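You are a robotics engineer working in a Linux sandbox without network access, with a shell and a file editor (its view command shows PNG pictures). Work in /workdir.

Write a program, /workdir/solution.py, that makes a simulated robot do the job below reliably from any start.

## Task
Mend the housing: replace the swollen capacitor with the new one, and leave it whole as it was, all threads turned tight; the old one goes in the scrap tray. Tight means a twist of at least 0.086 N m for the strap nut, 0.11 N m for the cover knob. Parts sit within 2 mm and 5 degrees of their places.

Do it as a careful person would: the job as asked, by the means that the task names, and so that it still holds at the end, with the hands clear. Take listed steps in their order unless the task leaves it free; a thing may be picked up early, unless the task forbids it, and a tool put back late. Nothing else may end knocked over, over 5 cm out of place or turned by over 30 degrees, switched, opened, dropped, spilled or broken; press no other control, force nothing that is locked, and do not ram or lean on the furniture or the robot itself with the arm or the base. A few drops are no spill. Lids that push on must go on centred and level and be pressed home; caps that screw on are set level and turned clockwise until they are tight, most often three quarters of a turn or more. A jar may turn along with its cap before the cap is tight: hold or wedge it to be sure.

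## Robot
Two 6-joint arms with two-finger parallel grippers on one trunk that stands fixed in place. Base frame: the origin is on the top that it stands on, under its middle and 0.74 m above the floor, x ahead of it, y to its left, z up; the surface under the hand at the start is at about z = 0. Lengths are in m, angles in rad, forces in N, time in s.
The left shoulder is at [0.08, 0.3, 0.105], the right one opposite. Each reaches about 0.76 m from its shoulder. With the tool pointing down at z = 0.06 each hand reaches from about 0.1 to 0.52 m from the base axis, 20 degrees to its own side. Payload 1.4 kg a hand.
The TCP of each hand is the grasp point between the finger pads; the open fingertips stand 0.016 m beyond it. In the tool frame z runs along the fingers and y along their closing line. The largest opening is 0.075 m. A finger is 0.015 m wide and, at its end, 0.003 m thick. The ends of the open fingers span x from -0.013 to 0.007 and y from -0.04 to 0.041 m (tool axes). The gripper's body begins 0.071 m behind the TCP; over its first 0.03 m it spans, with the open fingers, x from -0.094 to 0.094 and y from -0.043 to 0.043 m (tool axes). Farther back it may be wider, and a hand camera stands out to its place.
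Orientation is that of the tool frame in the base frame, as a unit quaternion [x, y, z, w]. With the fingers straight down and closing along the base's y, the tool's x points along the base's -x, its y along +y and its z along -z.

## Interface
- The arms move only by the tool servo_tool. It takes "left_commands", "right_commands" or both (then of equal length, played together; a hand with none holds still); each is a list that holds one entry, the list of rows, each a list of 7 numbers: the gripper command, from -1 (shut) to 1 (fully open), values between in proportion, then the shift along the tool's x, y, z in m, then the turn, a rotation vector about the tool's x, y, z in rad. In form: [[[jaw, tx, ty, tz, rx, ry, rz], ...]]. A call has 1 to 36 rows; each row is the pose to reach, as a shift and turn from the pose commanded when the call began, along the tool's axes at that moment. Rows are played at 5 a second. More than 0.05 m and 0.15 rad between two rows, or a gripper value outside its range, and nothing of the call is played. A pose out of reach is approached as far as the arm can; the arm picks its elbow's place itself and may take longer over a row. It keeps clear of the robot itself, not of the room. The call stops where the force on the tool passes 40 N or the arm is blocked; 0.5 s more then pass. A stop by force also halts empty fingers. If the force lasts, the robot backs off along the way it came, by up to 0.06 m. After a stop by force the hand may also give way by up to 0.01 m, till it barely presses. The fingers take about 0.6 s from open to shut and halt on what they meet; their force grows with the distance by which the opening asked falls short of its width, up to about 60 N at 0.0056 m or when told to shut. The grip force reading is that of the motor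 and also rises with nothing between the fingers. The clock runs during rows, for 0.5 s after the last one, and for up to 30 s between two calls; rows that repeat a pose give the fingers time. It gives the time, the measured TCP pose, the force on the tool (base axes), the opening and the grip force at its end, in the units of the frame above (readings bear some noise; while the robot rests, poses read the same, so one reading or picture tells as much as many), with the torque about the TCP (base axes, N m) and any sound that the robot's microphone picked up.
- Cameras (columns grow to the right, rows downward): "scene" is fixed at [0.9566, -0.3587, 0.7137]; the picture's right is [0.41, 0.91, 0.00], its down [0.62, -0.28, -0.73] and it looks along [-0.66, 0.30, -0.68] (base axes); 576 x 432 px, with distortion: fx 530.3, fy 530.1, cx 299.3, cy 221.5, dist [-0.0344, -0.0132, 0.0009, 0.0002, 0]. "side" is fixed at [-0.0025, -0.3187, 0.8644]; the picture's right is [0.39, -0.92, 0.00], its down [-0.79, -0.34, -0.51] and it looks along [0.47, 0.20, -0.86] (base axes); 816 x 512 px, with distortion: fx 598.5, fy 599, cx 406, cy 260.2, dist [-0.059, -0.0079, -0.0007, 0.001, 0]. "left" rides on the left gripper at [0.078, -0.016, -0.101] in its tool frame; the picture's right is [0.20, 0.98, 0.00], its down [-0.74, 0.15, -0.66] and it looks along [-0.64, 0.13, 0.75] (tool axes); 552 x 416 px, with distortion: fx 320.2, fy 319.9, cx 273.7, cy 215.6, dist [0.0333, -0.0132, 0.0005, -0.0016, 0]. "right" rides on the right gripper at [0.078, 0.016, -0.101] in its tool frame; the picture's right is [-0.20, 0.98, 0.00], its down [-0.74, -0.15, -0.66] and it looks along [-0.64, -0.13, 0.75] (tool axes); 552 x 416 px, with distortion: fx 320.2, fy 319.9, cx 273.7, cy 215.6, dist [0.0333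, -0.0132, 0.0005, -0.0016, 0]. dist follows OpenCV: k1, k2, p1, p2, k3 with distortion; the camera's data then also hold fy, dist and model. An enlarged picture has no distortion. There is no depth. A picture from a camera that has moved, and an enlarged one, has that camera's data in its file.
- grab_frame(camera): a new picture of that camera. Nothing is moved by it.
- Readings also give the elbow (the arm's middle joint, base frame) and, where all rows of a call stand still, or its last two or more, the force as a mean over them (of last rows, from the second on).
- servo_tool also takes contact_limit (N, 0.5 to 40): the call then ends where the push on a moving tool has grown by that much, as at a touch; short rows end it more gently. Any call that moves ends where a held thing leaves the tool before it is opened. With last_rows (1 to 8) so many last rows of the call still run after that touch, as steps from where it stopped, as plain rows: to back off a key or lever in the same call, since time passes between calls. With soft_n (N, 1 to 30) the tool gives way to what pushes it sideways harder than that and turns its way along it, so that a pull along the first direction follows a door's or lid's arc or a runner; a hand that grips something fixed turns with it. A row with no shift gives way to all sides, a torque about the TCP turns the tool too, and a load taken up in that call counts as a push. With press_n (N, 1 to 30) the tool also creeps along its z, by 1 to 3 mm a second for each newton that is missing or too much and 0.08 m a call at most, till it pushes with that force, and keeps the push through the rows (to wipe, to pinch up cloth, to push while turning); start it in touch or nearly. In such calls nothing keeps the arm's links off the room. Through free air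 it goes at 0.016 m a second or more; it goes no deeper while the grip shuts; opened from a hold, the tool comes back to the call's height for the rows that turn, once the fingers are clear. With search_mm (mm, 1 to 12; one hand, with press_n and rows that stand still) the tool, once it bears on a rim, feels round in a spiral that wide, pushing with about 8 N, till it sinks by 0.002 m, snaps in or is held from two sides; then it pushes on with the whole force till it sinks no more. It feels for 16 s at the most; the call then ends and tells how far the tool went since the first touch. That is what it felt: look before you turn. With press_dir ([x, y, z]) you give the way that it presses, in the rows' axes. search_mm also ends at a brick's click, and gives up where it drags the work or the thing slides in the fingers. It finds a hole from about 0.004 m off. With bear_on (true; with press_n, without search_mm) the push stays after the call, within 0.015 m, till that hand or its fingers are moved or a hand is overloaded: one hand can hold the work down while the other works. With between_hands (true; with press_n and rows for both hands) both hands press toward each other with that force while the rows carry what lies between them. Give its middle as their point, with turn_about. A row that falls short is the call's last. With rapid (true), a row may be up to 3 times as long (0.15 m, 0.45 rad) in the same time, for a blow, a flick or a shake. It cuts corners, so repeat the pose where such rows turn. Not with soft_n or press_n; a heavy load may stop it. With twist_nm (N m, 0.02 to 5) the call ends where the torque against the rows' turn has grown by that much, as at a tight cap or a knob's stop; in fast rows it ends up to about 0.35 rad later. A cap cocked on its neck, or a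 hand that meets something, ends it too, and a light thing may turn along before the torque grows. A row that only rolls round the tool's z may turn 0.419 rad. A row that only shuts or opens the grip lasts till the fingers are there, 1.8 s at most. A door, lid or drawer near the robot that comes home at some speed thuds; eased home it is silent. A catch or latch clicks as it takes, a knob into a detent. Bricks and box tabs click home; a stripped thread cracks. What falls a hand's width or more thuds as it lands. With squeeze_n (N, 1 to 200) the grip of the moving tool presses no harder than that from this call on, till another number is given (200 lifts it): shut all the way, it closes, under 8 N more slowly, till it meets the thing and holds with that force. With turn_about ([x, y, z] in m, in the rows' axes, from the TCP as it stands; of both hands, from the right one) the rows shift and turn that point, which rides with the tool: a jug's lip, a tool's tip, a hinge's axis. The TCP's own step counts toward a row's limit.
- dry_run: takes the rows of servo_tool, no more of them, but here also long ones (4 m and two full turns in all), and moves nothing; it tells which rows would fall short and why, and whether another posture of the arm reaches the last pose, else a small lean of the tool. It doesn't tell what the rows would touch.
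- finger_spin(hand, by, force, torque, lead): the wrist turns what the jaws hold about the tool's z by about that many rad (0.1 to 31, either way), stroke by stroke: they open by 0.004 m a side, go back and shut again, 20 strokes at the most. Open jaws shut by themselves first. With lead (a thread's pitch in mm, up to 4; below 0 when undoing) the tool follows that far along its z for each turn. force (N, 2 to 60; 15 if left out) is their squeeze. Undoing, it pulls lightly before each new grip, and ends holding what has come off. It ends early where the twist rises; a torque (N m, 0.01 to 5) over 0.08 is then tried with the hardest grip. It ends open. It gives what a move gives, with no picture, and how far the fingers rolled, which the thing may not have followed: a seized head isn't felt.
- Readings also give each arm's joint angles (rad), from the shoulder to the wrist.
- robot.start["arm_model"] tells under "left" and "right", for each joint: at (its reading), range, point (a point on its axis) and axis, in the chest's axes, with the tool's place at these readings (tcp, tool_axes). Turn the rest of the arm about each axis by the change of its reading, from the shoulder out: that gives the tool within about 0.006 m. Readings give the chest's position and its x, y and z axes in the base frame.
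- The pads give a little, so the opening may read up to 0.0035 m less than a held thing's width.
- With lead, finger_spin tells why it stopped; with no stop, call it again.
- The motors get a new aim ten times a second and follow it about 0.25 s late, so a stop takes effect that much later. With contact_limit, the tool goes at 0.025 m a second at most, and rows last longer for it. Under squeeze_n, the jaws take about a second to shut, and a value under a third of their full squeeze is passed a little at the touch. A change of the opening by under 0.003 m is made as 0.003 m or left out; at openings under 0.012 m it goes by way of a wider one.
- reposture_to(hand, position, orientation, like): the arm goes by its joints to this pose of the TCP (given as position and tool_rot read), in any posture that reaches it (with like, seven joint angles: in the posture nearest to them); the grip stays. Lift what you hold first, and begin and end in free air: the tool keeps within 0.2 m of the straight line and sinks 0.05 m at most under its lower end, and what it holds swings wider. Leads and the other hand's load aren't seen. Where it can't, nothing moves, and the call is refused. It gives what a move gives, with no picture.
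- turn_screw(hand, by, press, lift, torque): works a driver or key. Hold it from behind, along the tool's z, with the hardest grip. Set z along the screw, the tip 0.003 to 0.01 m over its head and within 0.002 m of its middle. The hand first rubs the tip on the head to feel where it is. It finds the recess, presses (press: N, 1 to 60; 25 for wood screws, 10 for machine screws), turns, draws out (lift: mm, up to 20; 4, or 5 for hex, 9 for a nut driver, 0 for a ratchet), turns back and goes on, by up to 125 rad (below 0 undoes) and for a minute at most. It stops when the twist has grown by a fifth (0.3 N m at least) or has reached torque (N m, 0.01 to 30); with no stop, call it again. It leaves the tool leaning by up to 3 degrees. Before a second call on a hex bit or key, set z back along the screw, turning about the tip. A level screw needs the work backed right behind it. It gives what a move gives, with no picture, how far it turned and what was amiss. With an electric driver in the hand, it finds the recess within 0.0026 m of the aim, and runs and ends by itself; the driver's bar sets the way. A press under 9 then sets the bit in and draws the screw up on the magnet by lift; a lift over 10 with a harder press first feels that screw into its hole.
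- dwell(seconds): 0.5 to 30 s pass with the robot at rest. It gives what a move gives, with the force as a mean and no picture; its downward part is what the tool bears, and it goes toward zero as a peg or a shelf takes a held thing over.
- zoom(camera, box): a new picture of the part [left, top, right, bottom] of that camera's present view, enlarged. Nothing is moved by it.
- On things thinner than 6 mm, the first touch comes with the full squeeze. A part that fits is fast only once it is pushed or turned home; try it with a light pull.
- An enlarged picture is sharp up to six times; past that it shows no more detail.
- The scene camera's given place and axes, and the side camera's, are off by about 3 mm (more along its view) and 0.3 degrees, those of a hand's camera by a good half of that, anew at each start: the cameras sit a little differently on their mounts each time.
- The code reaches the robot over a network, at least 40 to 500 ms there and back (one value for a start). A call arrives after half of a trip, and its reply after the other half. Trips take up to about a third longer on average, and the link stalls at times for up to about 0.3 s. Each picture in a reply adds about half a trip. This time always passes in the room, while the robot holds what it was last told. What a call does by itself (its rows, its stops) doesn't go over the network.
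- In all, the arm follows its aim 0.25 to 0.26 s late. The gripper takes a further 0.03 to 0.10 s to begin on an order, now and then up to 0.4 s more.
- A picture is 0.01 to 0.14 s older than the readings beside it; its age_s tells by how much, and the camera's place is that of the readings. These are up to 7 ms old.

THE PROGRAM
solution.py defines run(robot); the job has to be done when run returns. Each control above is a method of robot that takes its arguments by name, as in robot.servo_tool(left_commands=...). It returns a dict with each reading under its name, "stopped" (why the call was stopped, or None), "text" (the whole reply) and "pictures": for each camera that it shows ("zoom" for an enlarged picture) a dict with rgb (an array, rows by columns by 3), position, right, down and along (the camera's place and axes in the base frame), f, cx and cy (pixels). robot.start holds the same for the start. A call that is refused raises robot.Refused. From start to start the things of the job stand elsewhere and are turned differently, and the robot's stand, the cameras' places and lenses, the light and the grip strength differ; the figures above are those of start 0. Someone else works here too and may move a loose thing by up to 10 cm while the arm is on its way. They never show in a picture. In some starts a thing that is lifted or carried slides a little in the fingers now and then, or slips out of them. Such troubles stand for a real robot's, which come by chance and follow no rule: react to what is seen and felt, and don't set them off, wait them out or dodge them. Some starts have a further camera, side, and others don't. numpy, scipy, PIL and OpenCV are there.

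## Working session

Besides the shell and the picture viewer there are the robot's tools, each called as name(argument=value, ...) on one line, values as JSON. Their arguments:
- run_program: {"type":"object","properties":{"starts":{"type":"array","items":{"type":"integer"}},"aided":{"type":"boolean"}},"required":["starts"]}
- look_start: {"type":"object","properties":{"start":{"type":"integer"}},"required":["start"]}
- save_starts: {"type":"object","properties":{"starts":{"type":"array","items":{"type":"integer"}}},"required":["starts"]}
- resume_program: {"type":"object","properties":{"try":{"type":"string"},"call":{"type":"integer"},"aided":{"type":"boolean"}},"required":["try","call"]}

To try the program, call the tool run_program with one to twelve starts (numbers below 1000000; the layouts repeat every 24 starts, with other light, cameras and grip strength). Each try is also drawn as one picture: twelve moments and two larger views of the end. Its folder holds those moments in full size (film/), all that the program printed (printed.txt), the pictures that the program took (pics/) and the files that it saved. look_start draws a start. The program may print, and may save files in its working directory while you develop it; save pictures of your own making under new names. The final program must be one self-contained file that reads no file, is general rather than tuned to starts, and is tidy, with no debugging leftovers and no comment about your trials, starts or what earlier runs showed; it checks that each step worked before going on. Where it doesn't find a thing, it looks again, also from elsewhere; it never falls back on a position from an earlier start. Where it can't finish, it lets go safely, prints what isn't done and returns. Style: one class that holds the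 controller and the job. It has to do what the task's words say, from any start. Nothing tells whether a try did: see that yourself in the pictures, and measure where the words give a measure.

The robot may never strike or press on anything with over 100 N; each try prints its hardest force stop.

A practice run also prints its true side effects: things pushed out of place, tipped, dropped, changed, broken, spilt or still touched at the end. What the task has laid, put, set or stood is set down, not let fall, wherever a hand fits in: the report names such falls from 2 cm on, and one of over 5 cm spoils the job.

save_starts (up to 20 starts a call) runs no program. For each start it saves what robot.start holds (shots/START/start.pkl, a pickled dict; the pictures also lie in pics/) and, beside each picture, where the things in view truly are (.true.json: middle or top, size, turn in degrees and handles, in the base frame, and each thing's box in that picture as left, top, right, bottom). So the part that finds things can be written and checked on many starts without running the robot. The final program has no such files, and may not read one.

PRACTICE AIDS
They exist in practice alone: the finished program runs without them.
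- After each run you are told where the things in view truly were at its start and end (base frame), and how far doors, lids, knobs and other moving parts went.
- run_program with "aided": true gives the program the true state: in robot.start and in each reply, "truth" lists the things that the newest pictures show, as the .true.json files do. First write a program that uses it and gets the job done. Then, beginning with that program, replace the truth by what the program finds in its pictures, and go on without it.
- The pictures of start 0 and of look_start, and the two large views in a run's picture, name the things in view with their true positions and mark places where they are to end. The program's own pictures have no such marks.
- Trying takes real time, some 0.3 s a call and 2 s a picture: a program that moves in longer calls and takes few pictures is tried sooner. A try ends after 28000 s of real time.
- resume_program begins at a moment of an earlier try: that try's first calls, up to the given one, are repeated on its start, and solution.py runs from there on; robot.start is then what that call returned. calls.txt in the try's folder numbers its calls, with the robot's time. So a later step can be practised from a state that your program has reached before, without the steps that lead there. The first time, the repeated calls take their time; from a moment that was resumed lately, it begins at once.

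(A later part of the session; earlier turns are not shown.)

```bash
cd /workdir; cat src/b_*.py
```

```text
# ------------------------------------------------------------------ pictures

def make_view(picture):
    """A picture without distortion, with its camera's pose and lens."""
    rgb = picture["rgb"]
    focal = np.array([picture["f"], picture.get("fy", picture["f"])], float)
    centre = np.array([picture["cx"], picture["cy"]], float)
    if picture.get("dist") is not None:
        lens = np.array([[focal[0], 0, centre[0]], [0, focal[1], centre[1]], [0, 0, 1]])
        rgb = cv2.undistort(rgb, lens, np.asarray(picture["dist"], float))
    axes = Rotation.from_matrix(np.array([picture["right"], picture["down"], picture["along"]]).T).as_matrix()
    image = cv2.GaussianBlur(np.log(rgb.astype(np.float32) + 16), (0, 0), 0.9)
    return SimpleNamespace(rgb=rgb, image=image, focal=focal, centre=centre, size=np.array(rgb.shape[1::-1]),
                           pose=pose(picture["position"], axes), blind=np.zeros(rgb.shape[:2], np.uint8))


def project(view, points):
    local = carry(inverse(view.pose), points)
    return local[..., :2] / np.maximum(local[..., 2:], 1e-4) * view.focal + view.centre


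def back_project(view, pixels, height):
    """Where the rays through these pixels meet a level plane."""
    flat = (np.asarray(pixels, float) - view.centre) / view.focal
    rays = np.concatenate([flat, np.ones_like(flat[..., :1])], -1) @ view.pose[:3, :3].T
    return view.pose[:3, 3] + rays * ((height - view.pose[2, 3]) / np.minimum(rays[..., 2:], -1e-3))


def sample(image, pixels, method=cv2.INTER_LINEAR):
    grid = np.clip(pixels, -1e4, 1e4).astype(np.float32).reshape(len(pixels), -1, 2)
    values = [cv2.remap(image, grid[k:k + 30000], None, method, borderMode=cv2.BORDER_REPLICATE) for k in range(0, len(grid), 30000)]
    return np.concatenate(values).reshape(pixels.shape[:-1] + image.shape[2:])


def in_sight(view, pixels, margin=4):
    inside = np.all((pixels > margin) & (pixels < view.size - 1 - margin), axis=-1)
    return inside & (sample(view.blind, pixels, cv2.INTER_NEAREST) == 0)


def paint(view, mask, points, grow=0):
    """Mark the convex outline of these points in a mask of the view."""
    hull = cv2.convexHull(np.clip(project(view, points), -2e4, 2e4).round().astype(np.int32))
    cv2.fillConvexPoly(mask, hull, 1)
    if grow >= 1:
        cv2.polylines(mask, [hull], True, 1, int(2 * grow))


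# An outline is an array of rows: point, tangent, outward direction, polarity (1: brighter outside, 0: either).

def edge(start, end, outward, polarity=0, spacing=1.5 * MM):
    start, end = np.asarray(start, float), np.asarray(end, float)
    count = max(2, int(np.linalg.norm(end - start) / spacing + 0.37))
    points = start + (end - start) * (np.arange(count)[:, None] + 0.5) / count
    return np.c_[points, np.tile(np.r_[unit(end - start), unit(outward), polarity], (count, 1))]


def ring(centre, radius, eye, count, polarity=0, side="all", rounding=0.0):
    """A level circle: all of it, its 'near' or 'far' half, or the 'brow' of a rounded upper edge."""
    angles = (np.arange(count) + 0.5) * 2 * np.pi / count
    out = np.c_[np.cos(angles), np.sin(angles), 0 * angles]
    along = np.cross(EZ, out)
    points = np.asarray(centre, float) + radius * out
    sight = unit(eye - points)
    toward = (sight * out).sum(1)
    if side == "brow":
        out = unit(np.cross(along, sight))
        points = points + rounding * out
    keep = {"all": toward > -2, "near": toward > 0.04, "far": toward < -0.04, "brow": toward < 0.0}[side]
    return np.c_[points, along, out, np.full(count, polarity)][keep]


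def flanks(centre, radius, low, high, eye, polarity=0, spacing=1.5 * MM):
    """The two sides of an upright cylinder."""
    offset = eye[:2] - centre[:2]
    if np.linalg.norm(offset) < 1.05 * radius:
        return np.zeros((0, 10))
    spread = np.arccos(radius / np.linalg.norm(offset))
    sides = [level(heading(offset) + sign * spread) for sign in (1, -1)]
    foot = np.r_[centre[:2], 0]
    return np.vstack([edge(foot + radius * out + low * EZ, foot + radius * out + high * EZ, out, polarity, spacing) for out in sides])


def barrel(radius, low, high, eye, count, rounding=0.0):
    """An upright cylinder whose upper edge may be rounded."""
    parts = [flanks(np.zeros(3), radius, low + 0.5 * MM, high - rounding - 0.5 * MM, eye, 0, MM)]
    for height, up, soft in ((low, -1, 0.0), (high, 1, rounding)):
        rim = ring(EZ * (height - up * soft), radius - soft, eye, count)
        sight = unit(eye - rim[:, :3])
        side, end = (sight * rim[:, 6:9]).sum(1) > 0, up * sight[:, 2] > 0
        out = unit(np.cross(rim[:, 3:6], sight))
        rim[:, 6:9] = out * np.where((out * (rim[:, 6:9] + up * EZ)).sum(1) < 0, -1, 1)[:, None]
        rim[:, :3] += soft * rim[:, 6:9]
        parts.append(rim[side != end if soft else side | end])
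    return np.vstack(parts)


def oblong(centre, length, width, corner, spacing=MM):
    """The straight sides of a level rectangle, short of its corners."""
    sides = [(sign * across * breadth / 2, along * (span / 2 - corner))
             for along, across, span, breadth in ((EX, EY, length, width), (EY, EX, width, length)) for sign in (1, -1)]
    return np.vstack([edge(centre + out - reach, centre + out + reach, out, 0, spacing) for out, reach in sides])


def block(place, size, eye, polarity=0, rounding=0.0, creases=False, spacing=1.5 * MM):
    """The contour of a box with rounded edges, centred at place; with creases, also the edges between seen faces."""
    half, local = np.asarray(size) / 2, carry(inverse(place), eye)
    parts = [np.zeros((0, 10))]
    for along in range(3):
        for signs in ((1, 1), (1, -1), (-1, 1), (-1, -1)):
            faces = np.delete(np.eye(3), along, 0) * np.array(signs)[:, None]
            middle, reach = faces.sum(0) * (half - rounding), np.eye(3)[along] * (half[along] - rounding - 0.5 * MM)
            seen = faces @ (local - middle) > 0
            if seen.sum() == 1:
                out = unit(np.cross(reach, local - middle))
                out *= np.sign(out @ faces.sum(0))
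                parts.append(edge(middle + rounding * out - reach, middle + rounding * out + reach, out, polarity, spacing))
            elif seen.all() and creases:
                out = unit(faces.sum(0))
                parts.append(edge(middle + rounding * out - reach, middle + rounding * out + reach, faces[0] - faces[1], 0, spacing))
    return placed(place, np.vstack(parts))


def placed(place, outline):
    return np.c_[carry(place, outline[:, :3]), outline[:, 3:6] @ place[:3, :3].T, outline[:, 6:9] @ place[:3, :3].T, outline[:, 9]]


def unhidden(outline, eye, cylinders=(), boxes=()):
    """The part of an outline that no upright cylinder (x, y, radius, low, high) or box (place, size) hides."""
    points = outline[:, :3]
    rays = eye - points + 1e-9
    seen = np.ones(len(points), bool)
    for x, y, radius, low, high in cylinders:
        limits = np.sort((np.array([low, high]) - points[:, 2:]) / rays[:, 2:], axis=1).clip(0, 1)
        flat = points[:, :2] - (x, y)
        nearest = np.clip(-(flat * rays[:, :2]).sum(1) / (rays[:, :2] ** 2).sum(1), limits[:, 0], limits[:, 1])
        seen &= (limits[:, 1] <= limits[:, 0]) | (np.linalg.norm(flat + nearest[:, None] * rays[:, :2], axis=1) > radius)
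    for place, size in boxes:
        local, turned = carry(inverse(place), points), rays @ place[:3, :3]
        limits = np.sort([(sign * np.asarray(size) / 2 - local) / turned for sign in (-1, 1)], axis=0)
        seen &= limits[0].max(1).clip(0, 1) >= limits[1].min(1).clip(0, 1)
    return outline[seen]


def trace(view, shape, place):
    """The visible points of a shape at this place, their pixels, their normals in the picture and polarities."""
    outline = shape(carry(inverse(place), view.pose[:3, 3]))
    points = carry(place, outline[:, :3])
    pixels = project(view, points)
    along = project(view, points + 1e-4 * outline[:, 3:6] @ place[:3, :3].T) - pixels
    out = project(view, points + 1e-4 * outline[:, 6:9] @ place[:3, :3].T) - pixels
    normals = unit(along[:, ::-1] * (1, -1))
    normals *= np.where((normals * out).sum(1) < 0, -1, 1)[:, None]
    seen = in_sight(view, pixels) if len(pixels) else np.zeros(0, bool)
    return points[seen], pixels[seen], normals[seen], outline[seen, 9]


def edge_strength(slopes, polarity):
    """How clear an edge these colour slopes make, from 0 to 1."""
    size = np.sqrt((slopes ** 2).mean(-1))
    size = np.where(polarity * slopes.mean(-1) < 0, 0, size)
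    return size / (size + 0.05)


def measure_edges(view, shape, place, reach):
    """For each point of the shape, how far the nearest clear edge lies (m), and how a nudge of the shape changes that."""
    points, pixels, normals, polarity = trace(view, shape, place)
    if len(points) < 3:
        return np.zeros((0, 6)), np.zeros(0), np.zeros(0), np.zeros(0)
    local = carry(inverse(view.pose), points)
    grain = local[:, 2] / view.focal[0]
    steps = np.arange(-1, 1.001, 1 / np.ceil(max(2.5, reach / np.median(grain)) * 1.5))
    span = np.maximum(2.5, reach / grain)
    line = pixels[:, None] + (steps * span[:, None])[..., None] * normals[:, None]
    sideways = normals[:, None, ::-1] * (1, -1)
    profile = sum(sample(view.image, line + k * sideways, cv2.INTER_CUBIC) for k in (-2, -0.7, 0.7, 2)) / 4
    spacing = span * (steps[1] - steps[0])
    strength = edge_strength(np.gradient(profile, axis=1) / spacing[:, None, None], polarity[:, None])
    left, middle, right = strength[:, :-2], strength[:, 1:-1], strength[:, 2:]
    crests = np.where((middle >= left) & (middle > right), middle * (1 - 0.4 * steps[1:-1] ** 2), 0)
    rows, best = np.arange(len(points)), crests.argmax(1)
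    left, middle, right = left[rows, best], middle[rows, best], right[rows, best]
    fine = np.clip(0.5 * (left - right) / np.minimum(left - 2 * middle + right, -1e-9), -0.5, 0.5)
    gaps = (steps[best + 1] * span + fine * spacing) * grain
    rates = np.c_[normals, -(normals * local[:, :2]).sum(1) / local[:, 2]] @ view.pose[:3, :3].T
    rates = np.c_[rates, np.cross(points - place[:3, 3], rates)]
    return rates, gaps, np.clip((crests[rows, best] - 0.15) / 0.3, 0, 1), grain


def fit_shape(views, shape, place, spread, reaches, prior=None):
    """Refine a shape's place by the edges in these views; spread is the doubt about each of its six freedoms."""
    prior = place if prior is None else prior
    stiffness = np.diag(1 / np.square(spread))
    information, support, count = np.zeros((6, 6)), 0.0, 0
    for reach in reaches:
        rates, gaps, clarity, grain = map(np.concatenate, zip(*(measure_edges(view, shape, place, reach) for view in views)))
        count = len(gaps)
        if count < 6:
            break
        noise = np.hypot(np.hypot(0.4 * grain, 0.08 * MM), reach / 12)
        step = np.zeros(6)
        for tolerance in (8, 4, 2.5, 2, 2):
            agreement = 1 / (1 + ((gaps - rates @ step) / (tolerance * noise)) ** 2) ** 2
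            weighted = rates.T * (clarity * agreement / noise ** 2) / 4
            information = weighted @ rates
            step = np.linalg.solve(information + stiffness, weighted @ gaps + stiffness @ difference(prior, place))
        place = nudged(place, step)
        support = (clarity * (np.abs(gaps - rates @ step) < 3 * noise)).mean()
    return SimpleNamespace(place=place, information=information, support=support, count=count)


def shift_scores(view, shape, place, shifts, blur=1.0):
    """How well the shape's outline meets edges when it is moved in the picture by each of these pixel shifts."""
    _, pixels, normals, polarity = trace(view, shape, place)
    if len(pixels) < 6:
        return np.zeros(len(shifts))
    cache = view.__dict__.setdefault("slopes", {})
    if blur not in cache:
        soft = cv2.GaussianBlur(view.image, (0, 0), blur)
        cache[blur] = [cv2.Sobel(soft, cv2.CV_32F, dx, 1 - dx) * np.float32(np.hypot(1, blur) / 8) for dx in (1, 0)]
    moved = pixels[:, None] + shifts
    slopes = sum(sample(part, moved) * normals[:, k, None, None].astype(np.float32) for k, part in enumerate(cache[blur]))
    return edge_strength(slopes, polarity[:, None]).mean(0)


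def slide_shape(view, shape, place, reach, count=12):
    """Slide a shape across the line of sight to where its outline meets the most edges; gives place and score."""
    grain = carry(inverse(view.pose), place[:3, 3])[2] / view.focal[0]
    steps = np.linspace(-1, 1, 2 * count + 1) * reach / grain
    shifts = np.stack(np.meshgrid(steps, steps), -1).reshape(-1, 2)
    scores = shift_scores(view, shape, place, shifts, max(1.0, round(0.5 * (steps[1] - steps[0]))))
    return shifted(place, view.pose[:3, :2] @ shifts[scores.argmax()] * grain), scores.max()


def recognise(view, shape, places, reach, spread, reaches):
    """The best fit of a shape that lies about as in one of these places."""
    slid = sorted((slide_shape(view, shape, place, reach, 8) + (place[2, 3],) for place in places), key=lambda entry: -entry[1])
    fits = []
    for place, _, height in slid[:6]:
        place = pose(back_project(view, project(view, place[:3, 3]), height), place[:3, :3])
        fits.append(fit_shape([view], shape, place, spread, reaches))
    return max(fits, key=lambda fit: fit.count * (fit.support - 0.6) if fit.support > 0.6 else fit.support - 0.6)


# Ranges of log(red / green), log(blue / green) and log brightness, all relative to the table's wood.
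WOOD = np.array([0.11, -0.25])
COLOURS = {"wood": ((-0.045, 0.07), (-0.1, 0.07), (-0.38, 0.6)), "board": ((0.015, 0.1), (-0.13, -0.01), (-0.7, 0.1)),
           "brown": ((0.1, 0.35), (-0.27, 0.06), (-1.4, 0.1)), "brass": ((-0.2, 0.5), (-3, -0.28), (-3, 1)),
           "red": ((0.38, 3), (-0.7, 0.3), (-3, 1)), "blue": ((-3, -0.1), (0.3, 3), (-3, 1)),
           "soot": ((-0.2, 0.35), (-0.3, 0.3), (-3, -0.8))}


def tint(view, colour):
    """Which pixels have this colour."""
    if not hasattr(view, "tones"):
        tones = np.dstack([view.image[..., ::2] - view.image[..., 1:2], view.image.mean(-1)])
        wood = tones[(np.abs(tones[..., :2] - WOOD) < (0.08, 0.1)).all(-1) & (tones[..., 2] > 4.3)]
        wood = wood[wood[:, 2] >= np.percentile(wood[:, 2], 40)] if len(wood) > 5000 else np.array([[*WOOD, 5.1]])
        view.tones = tones - np.median(wood, axis=0)
    low, high = np.array(COLOURS[colour]).T
    return ((view.tones > low) & (view.tones < high)).all(-1).astype(np.float32)


def spot_values(view, values, points, offsets):
    """The values at these offsets (m) across the line of sight from each point; 0 where they are not seen."""
    depth = carry(inverse(view.pose), points)[:, 2].clip(0.01)
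    pixels = project(view, points)[:, None] + offsets * (view.focal[0] / depth)[:, None, None]
    seen = in_sight(view, pixels, 1) & (depth > 0.05)[:, None]
    return sample(values, pixels) * seen


def blob_scores(view, colour, points, inner, outer):
    """How well a patch of this colour, between the two radii in size, fits round each point."""
    circle = np.array([level(angle)[:2] for angle in np.arange(12) * np.pi / 6])
    offsets = np.vstack([circle[::2] * 0.45 * inner, circle * inner, circle * outer])
    values = cv2.blur(tint(view, colour), (3, 3)) - 0.15
    return spot_values(view, values, points, offsets) @ np.r_[[1 / 18] * 18, [-1 / 12] * 12]


def peaks(points, scores, apart, least, count):
    """The indices of the best scores whose points lie this far apart."""
    scores, found = scores.copy(), []
    while len(found) < count and scores.max() > least:
        found.append(scores.argmax())
        scores[np.linalg.norm(points[:, :2] - points[found[-1], :2], axis=1) < apart] = -np.inf
    return found


def lattice(centre, reach, step):
    steps = np.arange(-reach, reach + step / 2, step)
    return np.stack(np.meshgrid(steps + centre[0], steps + centre[1], [0.0], indexing="ij"), -1).reshape(-1, 3)


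def pattern_scores(view, marks, weights, points, yaws):
    """How well a pattern of dark and light marks fits the view, at each of these points and turns."""
    if not hasattr(view, "ink"):
        grey = view.image.mean(-1)
        paper = cv2.morphologyEx(grey, cv2.MORPH_CLOSE, np.ones((71, 71), np.uint8))
        view.ink = cv2.GaussianBlur(np.where(paper > np.percentile(grey, 90) - 0.7, ((paper - grey) / 0.8).clip(0, 1), 0.4) - 0.4, (0, 0), 2)
        view.ink = (view.ink * (view.blind == 0)).astype(np.float32)
    to_camera = inverse(view.pose)
    origins = carry(to_camera, points).astype(np.float32)
    scores = []
    for yaw in yaws:
        local = origins[:, None] + (marks @ (to_camera[:3, :3] @ rot(EZ * yaw)).T).astype(np.float32)
        pixels = local[..., :2] / local[..., 2:].clip(1e-3) * view.focal.astype(np.float32) + view.centre.astype(np.float32)
        scores.append(cv2.remap(view.ink, pixels.clip(-1e4, 1e4), None, cv2.INTER_LINEAR) @ weights)
    return np.array(scores).T
```

```bash
cd /workdir; cut -c1-170 runs/031_start6/trace.txt; echo; cut -c1-170 runs/031_start19/trace.txt; ls runs/031_start6
```

```text
0 0 == STEP 0 find the things real 0
2 0 == STEP 1 choose an arm real 13
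2 0 == STEP 2 measure the housing real 13
5 9   find_camera   sup 1.00 n84 v1
6 9   sight_housing  housing d[-3.8 -0.3  0. ] r[ 0.  0. -0.] sup 0.98 n134 v2 err[-6. -6. -1.] mis 1
8 12   sight_housing  housing d[-1.7 -0.2  0. ] r[0.  0.  0.2] sup 0.96 n133 v3 err[-8. -6. -1.] mis 4
10 17   sight_housing  housing d[0.4 0.1 0. ] r[0. 0. 0.] sup 0.97 n136 v4 err[-7. -6. -1.] mis 0
12 20   sight_housing  housing d[-0. -0.  0.] r[0. 0. 0.] sup 0.96 n127 v5 err[-7. -6. -1.] mis 1
12 20 == STEP 3 stand the new capacitor ready real 24
17 25   sight_flat  board d[ -5.2 -16.6   0. ] r[ 0.   0.  -0.7] sup 0.70 n262 v6 err[ -3. -10.   0.]
18 25   spot  new capacitor d[-21.  -25.8  25.1] r[ 32.2 115.3 102.2] sup 0.84 n115 v7 err[ -2. -12.  -0.]
21 36   sight  new capacitor d[-2.3 -2.5 -0.4] r[2.1 1.3 0.1] sup 0.64 n120 v8 err[ -4. -14.  -0.]
23 38   sight  new capacitor d[4.  3.5 1.3] r[-2.   0.7  0.9] sup 0.98 n114 v9 err[ -0. -11.   1.]
23 38 !! Mishap a place is out of the arm's reach @ prepare>stand_up>pick>slide
28 45   sight  new capacitor d[-0.4 -0.5  1.1] r[-1.4  1.9  0.5] sup 0.88 n115 v10 err[ -1. -11.   1.]
30 46   sight  new capacitor d[-1.1  0.7 -1.2] r[ 1.3 -2.3 -2.9] sup 0.99 n143 v11 err[ -1. -11.   0.]
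36 53  grasp new capacitor 54.9/37.5 lean 58
36 53 !! Mishap a place is out of the arm's reach @ prepare>stand_up>pick>grasp>grasp>slide
41 60   sight  new capacitor d[-0.3  1.7  1. ] r[ 0.1 -0.1  0.8] sup 0.97 n122 v12 err[ -2. -10.   1.]
43 62   sight  new capacitor d[ 2.3 -0.2 -0.2] r[0.3 0.4 0.2] sup 0.97 n131 v13 err[  1. -10.   1.]
43 62 !! Mishap a place is out of the arm's reach @ prepare>stand_up>pick>slide
48 69   sight  new capacitor d[-26.3 -11.3   0.1] r[-1.5  3.6 -5.7] sup 0.62 n115 v14 err[-24. -23.   0.]
50 71   sight  new capacitor d[15.8  2.7  0.5] r[ 1.9 -2.2  1.3] sup 0.62 n144 v15 err[ -9. -20.   2.]
57 80  grasp new capacitor 45.5/37.5 lean 59
57 80 !! Mishap the fingers missed the new capacitor @ prepare>stand_up>pick>grasp>grasp
62 85   sight_flat  board d[4.1 2.  0. ] r[0.  0.  0.9] sup 0.73 n260 v16 err[ 1. -8.  0.]
63 85   spot  new capacitor d[ 29.1  22.3 -10.5] r[  1.8  -9.9 -49.1] sup 0.82 n119 v17 err[ 6. -9. -4.]
63 85 !! Unfinished the new capacitor lies where the hand cannot take it @ prepare>stand_up>first_grip

0 0 == STEP 0 find the things real 0
2 0 == STEP 1 choose an arm real 10
2 0 == STEP 2 measure the housing real 10
5 7   find_camera   sup 0.96 n84 v1
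6 7   sight_housing  housing d[-8.1 -1.   0. ] r[0. 0. 0.] sup 0.97 n131 v2 err[-3.  2. -1.] mis 2
8 10   sight_housing  housing d[-2.9  0.1  0. ] r[0.  0.  0.3] sup 0.97 n139 v3 err[-6.  2. -1.] mis 3
10 15   sight_housing  housing d[-0.4 -0.3  0. ] r[ 0.   0.  -0.1] sup 0.96 n135 v4 err[-7.  1. -1.] mis 1
12 18   sight_housing  housing d[-1.9 -0.3  0. ] r[ 0.   0.  -0.1] sup 0.94 n126 v5 err[-8.  1. -1.] mis 2
12 18 == STEP 3 stand the new capacitor ready real 19
17 24   sight_flat  board d[-15.4  -8.7   0. ] r[0.  0.  1.2] sup 0.62 n188 v6 err[-10.  -6.   0.]
18 24   spot  new capacitor d[-11.2 -26.5   7.1] r[  13.   -91.  -140.1] sup 0.99 n102 v7 err[-9. -1.  1.]
21 31   sight  new capacitor d[5.6 0.2 2.1] r[-1.2 -0.5 -0.5] sup 0.99 n128 v8 err[-3. -1.  2.]
21 31 !! Mishap a place is out of the arm's reach @ prepare>stand_up>pick>slide
26 34   sight False new capacitor d[0. 0. 0.] r[0. 0. 0.] sup 0.11 n120 v9 err[-3. -1.  2.]
26 34 !! Mishap the new capacitor is not where it was @ prepare>stand_up>pick
31 40   sight_flat  board d[5.  5.6 0. ] r[0.  0.  0.8] sup 0.61 n123 v10 err[-5. -0.  0.]
32 40   spot  new capacitor d[-5.5 -0.5 -2.4] r[0.8 0.1 0.9] sup 1.00 n102 v11 err[-9. -1.  0.]
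35 47   sight  new capacitor d[ 3.7 -0.1  0.5] r[-1.2 -0.2 -0.5] sup 0.98 n132 v12 err[-5. -1.  0.]
37 49   sight False new capacitor d[0. 0. 0.] r[0. 0. 0.] sup 0.34 n116 v13 err[-5. -1.  0.]
37 49 !! Mishap the new capacitor is not where it was @ prepare>stand_up>pick
42 56   sight_flat  board d[-5.1 -2.   0. ] r[0.  0.  0.2] sup 0.85 n92 v14 err[-10.  -2.   0.]
43 56   spot  new capacitor d[-22.4  19.   22.3] r[-42.1 149.8 -83.5] sup 0.74 n118 v15 err[-23.   5.  -3.]
43 56 !! Unfinished the new capacitor lies where the hand cannot take it @ prepare>stand_up>first_grip
0.ck
1.ck
2.ck
3.ck
99.ck
calls.txt
film
film.png
log.pkl
pics
printed.txt
solution.py
trace.txt
v001.jpg
v002.jpg
v003.jpg
v004.jpg
v005.jpg
v006.jpg
v007.jpg
v008.jpg
v009.jpg
v010.jpg
v011.jpg
v012.jpg
v013.jpg
v014.jpg
v015.jpg
v016.jpg
v017.jpg
```

```bash
cd /workdir; grep -v "stroke\|sight_housing" runs/031_start8/trace.txt | cut -c1-190
```

```text
0 0 == STEP 0 find the things real 0
2 0 == STEP 1 choose an arm real 14
3 11 == STEP 2 measure the housing real 17
6 14   find_camera   sup 0.96 n84 v1
13 25 == STEP 3 stand the new capacitor ready real 26
18 36   sight_flat  board d[10.7 -5.3  0. ] r[0.  0.  0.8] sup 0.76 n274 v6 err[-2. -0.  0.]
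19 36   spot  new capacitor d[-23.    0.2  27.5] r[80.6 71.8 63.9] sup 0.98 n136 v7 err[-2. -0.  1.]
22 43   sight  new capacitor d[16.4  5.  -2.2] r[-4.5 -5.   3.2] sup 0.63 n81 v8 err[14.  5.  1.]
23 44    call None left hand out of reach, approached as far as the arm can: row 2 (row 2: the arm would meet the robot F [-0.7 -0.6 -0.1] Tz 0.03
24 44   sight False new capacitor d[0. 0. 0.] r[0. 0. 0.] sup 0.52 n102 v9 err[14.  5.  1.]
24 44 !! Mishap the new capacitor is not where it was @ prepare>stand_up>pick
29 52   sight_flat  board d[4.7 3.6 0. ] r[0.  0.  0.3] sup 0.75 n270 v10 err[3. 3. 0.]
30 52   spot  new capacitor d[-12.4  -2.3  -2.5] r[ 2.5  4.2 -2.2] sup 0.98 n136 v11 err[ 2.  3. -3.]
33 56   sight  new capacitor d[2.  1.5 3.7] r[-1.8 -0.9  0.2] sup 1.00 n130 v12 err[4. 4. 1.]
35 57   sight  new capacitor d[ 0.1 -0.7  0.3] r[0.1 0.2 0.3] sup 1.00 n127 v13 err[4. 3. 1.]
40 63  grasp new capacitor 37.2/37.5 lean 0
42 65   sight_held  new capacitor d[ 0.2  0.1 -0.4] r[-0.7  1.   0.1] sup 1.00 n82 v14
44 73   sight_held  new capacitor d[ 0.  -0.  -0.2] r[-0.  -0.5 -0. ] sup 1.00 n83 v15
46 76  release new capacitor table [317.7  38.   14.3] tilt 90
50 79   sight  new capacitor d[-1.2  1.7  0.6] r[ 0.4 -0.3  0.1] sup 1.00 n129 v16 err[-12.  17.   5.]
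53 84   sight False new capacitor d[0. 0. 0.] r[0. 0. 0.] sup 0.52 n96 v17 err[-12.  17.   5.]
53 84 !! Mishap the new capacitor is not where it was @ prepare>stand_up>pick
59 89   spot  new capacitor d[ 1.8 -2.  -1.5] r[-1.5  3.4 -0.5] sup 0.94 n137 v19 err[-10.  15.   3.]
62 95   sight  new capacitor d[-7.1  4.2 -3.6] r[ 2.9 -3.8  1. ] sup 0.73 n102 v20 err[-18.  19.   0.]
64 97   sight  new capacitor d[-1.4 -5.4 -0.8] r[-1.2  0.7 -1.1] sup 0.99 n102 v21 err[-19.  14.  -1.]
69 103  grasp new capacitor 37.4/37.5 lean 53
71 104   sight_held  new capacitor d[-0.2 -0.  -0.7] r[-0.8  1.4  1.6] sup 1.00 n45 v22
73 110   sight_held  new capacitor d[-0.   0.1 -0. ] r[-0.   0.1 -0.2] sup 1.00 n45 v23
75 113  release new capacitor table [318.   53.1   4. ] tilt 0
79 116   sight  new capacitor d[0.2 0.5 0. ] r[0.  0.  0.1] sup 0.93 n102 v24 err[-16.  14.   4.]
79 116 == STEP 4 take the knob off real 100
126 234   sight_held  knob d[-0.2  0.  -1.4] r[-0.1 -1.3  0. ] sup 0.97 n31 v29
128 237  release knob table [287.9 111.6   0.9] tilt 0
131 240 == STEP 5 take the cover off real 195
141 254  grasp cover 27.4/28.0 lean 17
145 262   sight_held  cover d[ 0.8  0.3 -0. ] r[-0.1  1.1  0. ] sup 0.91 n131 v31
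147 264  release cover table [124.7 -74.4   2. ] tilt 0
159 282 == STEP 6 take the nut 1 off real 222
204 394   sight_held  nut 1 d[-1.   0.1 -0.4] r[ 0.4  0.9 -0.1] sup 0.98 n49 v40
206 397  release nut 1 table [253.1 147.4  -0.9] tilt 0
209 400 == STEP 7 take the nut 2 off real 298
252 512   sight_held  nut 2 d[-0.5  0.2 -0.1] r[ 0.3  0.6 -0.1] sup 0.92 n49 v45
254 514  release nut 2 table [83.6 93.7  0.1] tilt 0
257 517 == STEP 8 take the strap off real 372
267 529  grasp strap 23.3/23.5 lean 6
271 535   sight_held  strap d[-0.4  0.1 -0.7] r[-0.4 -1.9 -0.2] sup 0.99 n131 v47
273 538  release strap table [192.5 183.8  -0.3] tilt 0
276 541 == STEP 9 put the old capacitor in the tray real 388
286 553  grasp old capacitor 37.1/37.5 lean 6
288 555    call None heard: pop F [-0.8  1.9 -1.5] Tz -0.03
291 562   sight_flat  tray d[12.7 -1.7  0. ] r[  0.   0. 123.] sup 0.72 n143 v49 err[3. 1. 0.]
291 562   spot  tray d[-1.3  2.3  0. ] r[0.  0.  1.2] sup 0.72 n143 v49 err[3. 1. 0.]
293 567   sight_held  old capacitor d[-0.1  0.1 -1.2] r[-0.3 -1.5 -0.2] sup 1.00 n68 v50
295 569  release old capacitor table [ 265.1 -211.9    9.3] tilt 19
298 572 == STEP 10 fit the new capacitor real 410
301 577   sight False new capacitor d[0. 0. 0.] r[0. 0. 0.] sup 0.46 n102 v51 err[-16.  14.   4.]
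301 577 !! Mishap the new capacitor is not where it was @ put_on>fetch>pick
305 582   spot  new capacitor d[12.9 -3.7 -5.4] r[  -0.    -0.  -179.3] sup 0.88 n102 v53 err[-3. 10. -2.]
308 587   sight  new capacitor d[-0.4 -2.3  1.5] r[ 0.   0.  -0.6] sup 1.00 n102 v54 err[-3.  8. -0.]
310 589   sight  new capacitor d[-0.3 -0.  -0.4] r[0.  0.  0.3] sup 1.00 n102 v55 err[-4.  8. -1.]
315 594  grasp new capacitor 37.1/37.5 lean 6
319 598   sight_held  new capacitor d[ 0.   0.1 -0.8] r[-0.2 -0.6 -0.1] sup 1.00 n67 v57
324 604   press 7 -> 3.1 off [-0.2  0.4] F [-0.7 -1.2 11.2]
325 606    call None heard: snap F [-0.4  0.8 18.7] Tz -0.01
325 606   press 22 -> -0.7 off [-0.4  0.6] F [-0.4  0.8 18.7]
325 606  release new capacitor housing [  0.  -31.2  18. ] tilt 0
328 609 == STEP 11 fit the strap real 434
331 614   sight  strap d[ 1.7  0.5 -0.1] r[ 0.  0. -0.] sup 0.97 n177 v58 err[-7.  6. -1.]
333 615   sight  strap d[-0.7 -0.5 -0.4] r[0. 0. 0.] sup 0.97 n165 v59 err[-8.  6. -1.]
338 620  grasp strap 23.3/23.5 lean 6
342 626   sight_held  strap d[-0.4 -0.1  0.3] r[-3.8 -0.7 -2.4] sup 0.94 n132 v61
347 632   press 3 -> 8.1 off [-0.1  0.6] F [ 1.3 -0.1 11.9]
353 638   press 3 -> 7.9 off [-0.2  0.5] F [ 1.1 -1.1  9.8]
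359 645   press 3 -> 8.1 off [-0.4 -0.7] F [ 0.2  0.3 10.9]
362 646   sight_held  strap d[-0.4 -0.5 -0.2] r[3.3 2.4 0.3] sup 0.89 n133 v63
367 652   press 3 -> 9.6 off [ 0.3 -1.4] F [ 0.3 -1.9 11.6]
373 658   press 3 -> 10.2 off [ 0.8 -0.7] F [ 1.4 -0.4 14.1]
379 665   press 3 -> 9.6 off [-0.1 -0.1] F [ 0.1 -0.3 11.9]
382 666   sight_held  strap d[0.  0.5 0.2] r[1.7 6.3 2.1] sup 0.87 n129 v65
387 672   press 3 -> -0.9 off [-0.6 -0.3] F [ 0.7 -0.8  4.8]
387 672  release strap housing [  0.  -31.2  55.3] tilt 0
390 675 == STEP 12 fit the nut 2 real 484
393 680   sight False nut 2 d[0. 0. 0.] r[0. 0. 0.] sup 0.00 n97 v66 err[-4.  4.  0.]
393 680 !! Mishap the nut 2 is not where it was @ put_on>fetch>pick
397 682   spot  nut 2 d[55.4 31.3 -0.3] r[0. 0. 0.] sup 0.86 n97 v68 err[-5.  4. -0.]
400 687   sight  nut 2 d[-0.   1.3  0. ] r[ 0.  0. -0.] sup 0.78 n97 v69 err[-5.  5. -0.]
402 689   sight  nut 2 d[-0.7 -0.3 -0.3] r[ 0.  0. -0.] sup 0.85 n97 v70 err[-6.  5. -0.]
407 694  grasp nut 2 16.1/17.0 lean 13
411 701   sight_held  nut 2 d[-1.1  0.3 -0.2] r[ 0.5 -0.7 -0.1] sup 0.91 n45 v72
416 706   press 3 -> -0.1 off [-0.9 -0.4] F [-0.1  0.7  5.3]
417 710  release nut 2 housing [ 31.2 -31.2  57.6] tilt 0
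451 807    call stopped in row 11 (left hand): the torque grew by the amount F [0.1 0.8 0.4] Tz -0.03
454 812    call stopped in row 7 (left hand): the torque grew by the amount  F [ 0.2  0.3 -0.5] Tz -0.08
456 815 == STEP 13 fit the nut 1 real 588
459 820   sight  nut 1 d[-0.7  1.9  0.1] r[ 0.  0. -0.] sup 0.83 n97 v76 err[-7.  8. -1.]
461 821   sight  nut 1 d[-0.4 -0.8  0.2] r[ 0.  0. -0.] sup 0.85 n96 v77 err[-7.  8. -1.]
464 825  grasp nut 1 17.2/17.0 lean 13
468 831   sight_held  nut 1 d[-0.1  0.3 -0.2] r[ 0.4 -0.8 -0.1] sup 0.96 n50 v79
473 837   press 3 -> -0.2 off [-1.3  0. ] F [0.1 0.3 4.9]
474 840  release nut 1 housing [-31.2 -31.2  57.6] tilt 0
508 936    call stopped in row 13 (left hand): the torque grew by the amount F [1.4 0.7 0.3] Tz -0.09
510 940    call stopped in row 3 (left hand): the torque grew by the amount  F [-0.9  0.7 -0.3] Tz 0.03
512 942 == STEP 14 fit the cover real 684
515 948   sight  cover d[-1.6 -3.4 -0.3] r[ 0.  0. -0.] sup 0.91 n203 v83 err[-1.  0.  2.]
517 950   sight  cover d[-0.3  0.2  0.2] r[0. 0. 0.] sup 0.93 n177 v84 err[-1.  0.  2.]
522 955  grasp cover 27.4/28.0 lean 17
525 960   sight_held  cover d[ 0.  -0.  -0.3] r[ 0.2  0.7 -0. ] sup 0.87 n130 v85
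530 965   press 0 -> -0.7 off [-0.3  1.1] F [ 1.3 -2.9  0.5]
531 968   press 3 -> -0.4 off [ 1.1 -0.3] F [ 0.7 -0.8  3.8]
531 968  release cover housing [ 0.  0. 16.] tilt 0
534 971 == STEP 15 fit the knob real 703
537 978   sight  knob d[ 4.5 -4.3 -0.2] r[0. 0. 0.] sup 0.79 n24 v86 err[-5.  4.  1.]
539 980   sight False knob d[0. 0. 0.] r[0. 0. 0.] sup 1.00 n14 v87 err[-5.  4.  1.]
539 980 !! Mishap the knob is not where it was @ put_on>fetch>pick
543 984   spot  knob d[ 2.   2.6 12. ] r[-160.4  -73.5    8.7] sup 0.87 n97 v89 err[-4.  7. -5.]
546 989   sight  knob d[0.4 0.2 0.8] r[-5.6  2.4  1.6] sup 0.68 n96 v90 err[-4.  6. -4.]
548 990   sight  knob d[-1.8 -0.8  0.8] r[-0.4  0.   0.1] sup 0.68 n97 v91 err[-5.  6. -4.]
553 996  grasp knob 23.9/24.0 lean 0
555 998   sight_held  knob d[ 2.1 -0.1 -2.7] r[ 0.5 -7.6 -0.1] sup 0.93 n43 v92
557 1000   sight_held  knob d[ 0.  -0.  -0.1] r[-0.  0.  0.] sup 0.93 n42 v93
559 1003  release knob table [318.4  59.7  17.2] tilt 180
563 1006   sight  knob d[ 1.2  1.  -0.7] r[-1.4  1.9  0. ] sup 0.95 n97 v94 err[-5.  6. -1.]
566 1009   sight  knob d[ 1.  -0.3 -0.8] r[-1.2 -0.7  0.1] sup 0.93 n97 v95 err[-4.  6. -2.]
568 1011   sight  knob d[-0.3  0.2 -0.5] r[ 0.2 -0.5  0. ] sup 0.87 n96 v96 err[-4.  6. -3.]
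572 1016  grasp knob 24.1/24.0 lean 0
574 1017   sight_held  knob d[ 2.3  0.1 -1.8] r[ 0.6 -0.3 -0. ] sup 0.93 n43 v97
576 1020   sight_held  knob d[-0.1 -0.1  0. ] r[-0.   0.2  0. ] sup 0.88 n42 v98
578 1023  release knob table [317.7  62.1  16.6] tilt 179
582 1026   sight  knob d[ 1.6  0.6 -0.1] r[0.7 1.5 0. ] sup 0.90 n97 v99 err[-3.  7. -1.]
585 1030   sight  knob d[ 0.3 -0.5 -0.4] r[-3.7 -1.6  0.3] sup 0.92 n96 v100 err[-2.  6. -2.]
587 1032   sight  knob d[-0.8 -0.6 -0.4] r[-0.4 -0.4  0. ] sup 0.93 n96 v101 err[-3.  5. -2.]
590 1036  grasp knob 24.1/24.0 lean 0
592 1037   sight_held  knob d[ 1.3 -0.  -0.8] r[ 0.5 -0.  -0. ] sup 0.89 n44 v102
594 1040   sight_held  knob d[ 0.2 -0.1 -0.3] r[ 0.   0.2 -0. ] sup 0.95 n44 v103
597 1043  release knob table [318.5  60.6  16.1] tilt 180
601 1047   sight  knob d[1.  0.3 0.2] r[-1.4  1.1  0. ] sup 0.95 n97 v104 err[-4.  6. -2.]
604 1050   sight  knob d[-0.1 -0.1 -0.7] r[-0.7 -0.4  0.1] sup 0.91 n96 v105 err[-4.  6. -2.]
606 1051   sight  knob d[ 0.6  0.2 -0.5] r[-0.4 -0.7  0.1] sup 0.91 n97 v106 err[-3.  6. -3.]
611 1057  grasp knob 24.1/24.0 lean 0
613 1059   sight_held  knob d[ 2.3  0.1 -1.8] r[ 0.7 -0.5 -0. ] sup 0.94 n45 v107
616 1072   sight_held  knob d[-0.1  0.   0.3] r[-0.1  0.2  0. ] sup 0.96 n45 v108
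618 1075  release knob table [100.1 117.2  18.6] tilt 179
622 1078   sight  knob d[-0.4  1.4 -1.4] r[-1.2 -2.2 -0. ] sup 0.88 n96 v109 err[-3. -1. -1.]
625 1081   sight  knob d[0.7 1.1 0.8] r[1.3 0.7 0.1] sup 0.92 n97 v110 err[-2.  1.  0.]
627 1083   sight  knob d[-1.5 -0.3 -1.4] r[0.5 0.3 0. ] sup 0.86 n96 v111 err[-4.  1. -1.]
632 1089  grasp knob 23.9/24.0 lean 10
634 1090   sight_held  knob d[ 12.5  -2.3 -10.5] r[ -4.4 -38.7  -0.6] sup 0.94 n63 v112
634 1090 !! Mishap there is no place to leave the knob @ put_on>fetch>stand_up>set_down
634 1090 !! Mishap there is no clear way for the arm @ put_on>start_thread>seat>travel
634 1090 !! Mishap there is no clear way for the arm @ put_on>start_thread>seat>travel
634 1090 !! Mishap there is no clear way for the arm @ put_on>start_thread>seat>travel
634 1090 !! Mishap there is no clear way for the arm @ put_on>start_thread>seat>travel
```

```bash
cd /workdir; cat tmp/s.py; grep "sight_housing" runs/031_start8/trace.txt | cut -c1-140 | head -40; python3 tmp/s.py 031_start8 4 0.6 8 9 17 20 51 86 87 89
```

```text
exec(open('/workdir/dev/off.py').read())
r=glob.glob(f'/workdir/runs/{sys.argv[1]}*')[0]; ims=[]
for k in sys.argv[4:]:
    f=f'{r}/v{int(k):03d}.jpg' if k.isdigit() else glob.glob(f'{r}/{k}')[0]
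    im=cv2.imread(f)[...,::-1]; ims.append(label(cv2.resize(im,(552,int(552*im.shape[0]/im.shape[1])),interpolation=cv2.INTER_AREA),k))
mont(ims,int(sys.argv[2]),scale=float(sys.argv[3]))
7 14   sight_housing  housing d[-2.3 -1.4  0. ] r[0. 0. 0.] sup 0.97 n128 v2 err[ 1. -3. -1.] mis 0
9 17   sight_housing  housing d[-0.4  1.7  0. ] r[ 0.   0.  -0.2] sup 0.97 n132 v3 err[ 0. -1. -1.] mis 5
11 22   sight_housing  housing d[-1.2  2.   0. ] r[ 0.   0.  -0.1] sup 0.97 n133 v4 err[-1.  1. -1.] mis 1
13 25   sight_housing  housing d[-0.1  0.4  0. ] r[ 0.   0.  -0.2] sup 0.94 n130 v5 err[-1.  2. -1.] mis 3
82 126   sight_housing  housing d[ 3.9 -6.5  0. ] r[0.  0.  0.8] sup 0.97 n116 v25 err[-4.  8. -1.] mis 143
91 140   sight_housing  housing d[ 0.4 -0.6  0. ] r[ 0.   0.  -0.2] sup 0.95 n104 v26 err[-4.  7. -1.] mis 5
104 176   sight_housing  housing d[-0.1  0.   0. ] r[ 0.  0. -0.] sup 0.94 n106 v27 err[-4.  7. -1.] mis 1
117 214   sight_housing  housing d[ 0.  -0.1  0. ] r[0. 0. 0.] sup 0.95 n113 v28 err[-4.  7. -1.] mis 4
134 247   sight_housing  housing d[ 0.9 -1.5  0. ] r[ 0.   0.  -0.1] sup 0.95 n100 v30 err[-3.  5. -1.] mis 1
153 270   sight_housing  housing d[-0.5  0.7  0. ] r[  0.    0.  166.8] sup 0.88 n441 v32 err[-4.  6. -1.] mis 2
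155 274   sight_housing  housing d[-0.4  0.4  0. ] r[0.  0.  0.2] sup 0.82 n399 v33 err[-4.  6. -1.] mis 2
157 279   sight_housing  housing d[ 0.4 -0.4  0. ] r[ 0.   0.  -0.4] sup 0.83 n473 v34 err[-4.  6. -1.] mis 4
159 282   sight_housing  housing d[ 0.1 -0.2  0. ] r[0.  0.  0.2] sup 0.92 n439 v35 err[-3.  6. -1.] mis 3
162 289   sight_housing  housing d[ 0.5 -1.2  0. ] r[0.  0.  0.7] sup 0.91 n394 v36 err[-3.  5. -1.] mis 13
171 302   sight_housing  housing d[ 0.9 -1.5  0. ] r[0.  0.  0.6] sup 0.88 n337 v37 err[-2.  3. -1.] mis 16
184 338   sight_housing  housing d[-0.5  0.8  0. ] r[0.  0.  0.1] sup 0.90 n338 v38 err[-3.  4. -1.] mis 5
197 375   sight_housing  housing d[-0.1  0.   0. ] r[0.  0.  0.2] sup 0.89 n346 v39 err[-3.  4. -1.] mis 10
212 407   sight_housing  housing d[-0.4  0.7  0. ] r[ 0.   0.  -0.1] sup 0.87 n398 v41 err[-3.  5. -1.] mis 3
221 420   sight_housing  housing d[-0.1  0.7  0. ] r[ 0.   0.  -0.5] sup 0.88 n389 v42 err[-3.  5. -1.] mis 4
233 456   sight_housing  housing d[0.2 0.  0. ] r[ 0.   0.  -0.3] sup 0.88 n394 v43 err[-3.  5. -1.] mis 8
243 490   sight_housing  housing d[-0.3  0.4  0. ] r[0.  0.  0.1] sup 0.88 n395 v44 err[-3.  6. -1.] mis 3
260 522   sight_housing  housing d[ 0.5 -0.7  0. ] r[ 0.  0. -0.] sup 0.88 n475 v46 err[-3.  5. -1.] mis 11
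279 546   sight_housing  housing d[ 0.1 -0.1  0. ] r[0.  0.  0.2] sup 0.85 n437 v48 err[-3.  5. -1.] mis 13
319 598   sight_housing  housing d[ 0.  -0.2  0. ] r[0.  0.  0.2] sup 0.88 n506 v57 err[-3.  5. -1.] mis 10
342 626   sight_housing  housing d[0. 0. 0.] r[ 0.   0.  -0.1] sup 0.82 n355 v61 err[-3.  5. -1.] mis 4
362 646   sight_housing  housing d[-0.  -0.1  0. ] r[0.  0.  0.1] sup 0.86 n350 v63 err[-3.  5. -1.] mis 6
382 666   sight_housing  housing d[-0.1  0.2  0. ] r[ 0.   0.  -0.1] sup 0.84 n337 v65 err[-3.  5. -1.] mis 3
411 701   sight_housing  housing d[-0.   0.2  0. ] r[ 0.   0.  -0.1] sup 0.89 n308 v72 err[-3.  5. -1.] mis 5
424 725   sight_housing  housing d[-0.1  0.   0. ] r[0.  0.  0.1] sup 0.89 n305 v73 err[-3.  5. -1.] mis 14
436 760   sight_housing  housing d[-0.1  0.2  0. ] r[ 0.   0.  -0.1] sup 0.90 n311 v74 err[-3.  5. -1.] mis 8
449 802   sight_housing  housing d[ 0.1 -0.1  0. ] r[ 0.  0. -0.] sup 0.87 n309 v75 err[-3.  5. -1.] mis 7
468 831   sight_housing  housing d[ 0.6 -1.1  0. ] r[ 0.   0.  -0.1] sup 0.92 n231 v79 err[-2.  4. -1.] mis 10
481 855   sight_housing  housing d[ 0. -0.  0.] r[0. 0. 0.] sup 0.88 n253 v80 err[-2.  4. -1.] mis 3
494 891   sight_housing  housing d[ 0.1 -0.4  0. ] r[0.  0.  0.1] sup 0.88 n250 v81 err[-2.  4. -1.] mis 7
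506 930   sight_housing  housing d[ 0.1 -0.2  0. ] r[0. 0. 0.] sup 0.88 n256 v82 err[-2.  3. -1.] mis 6
```

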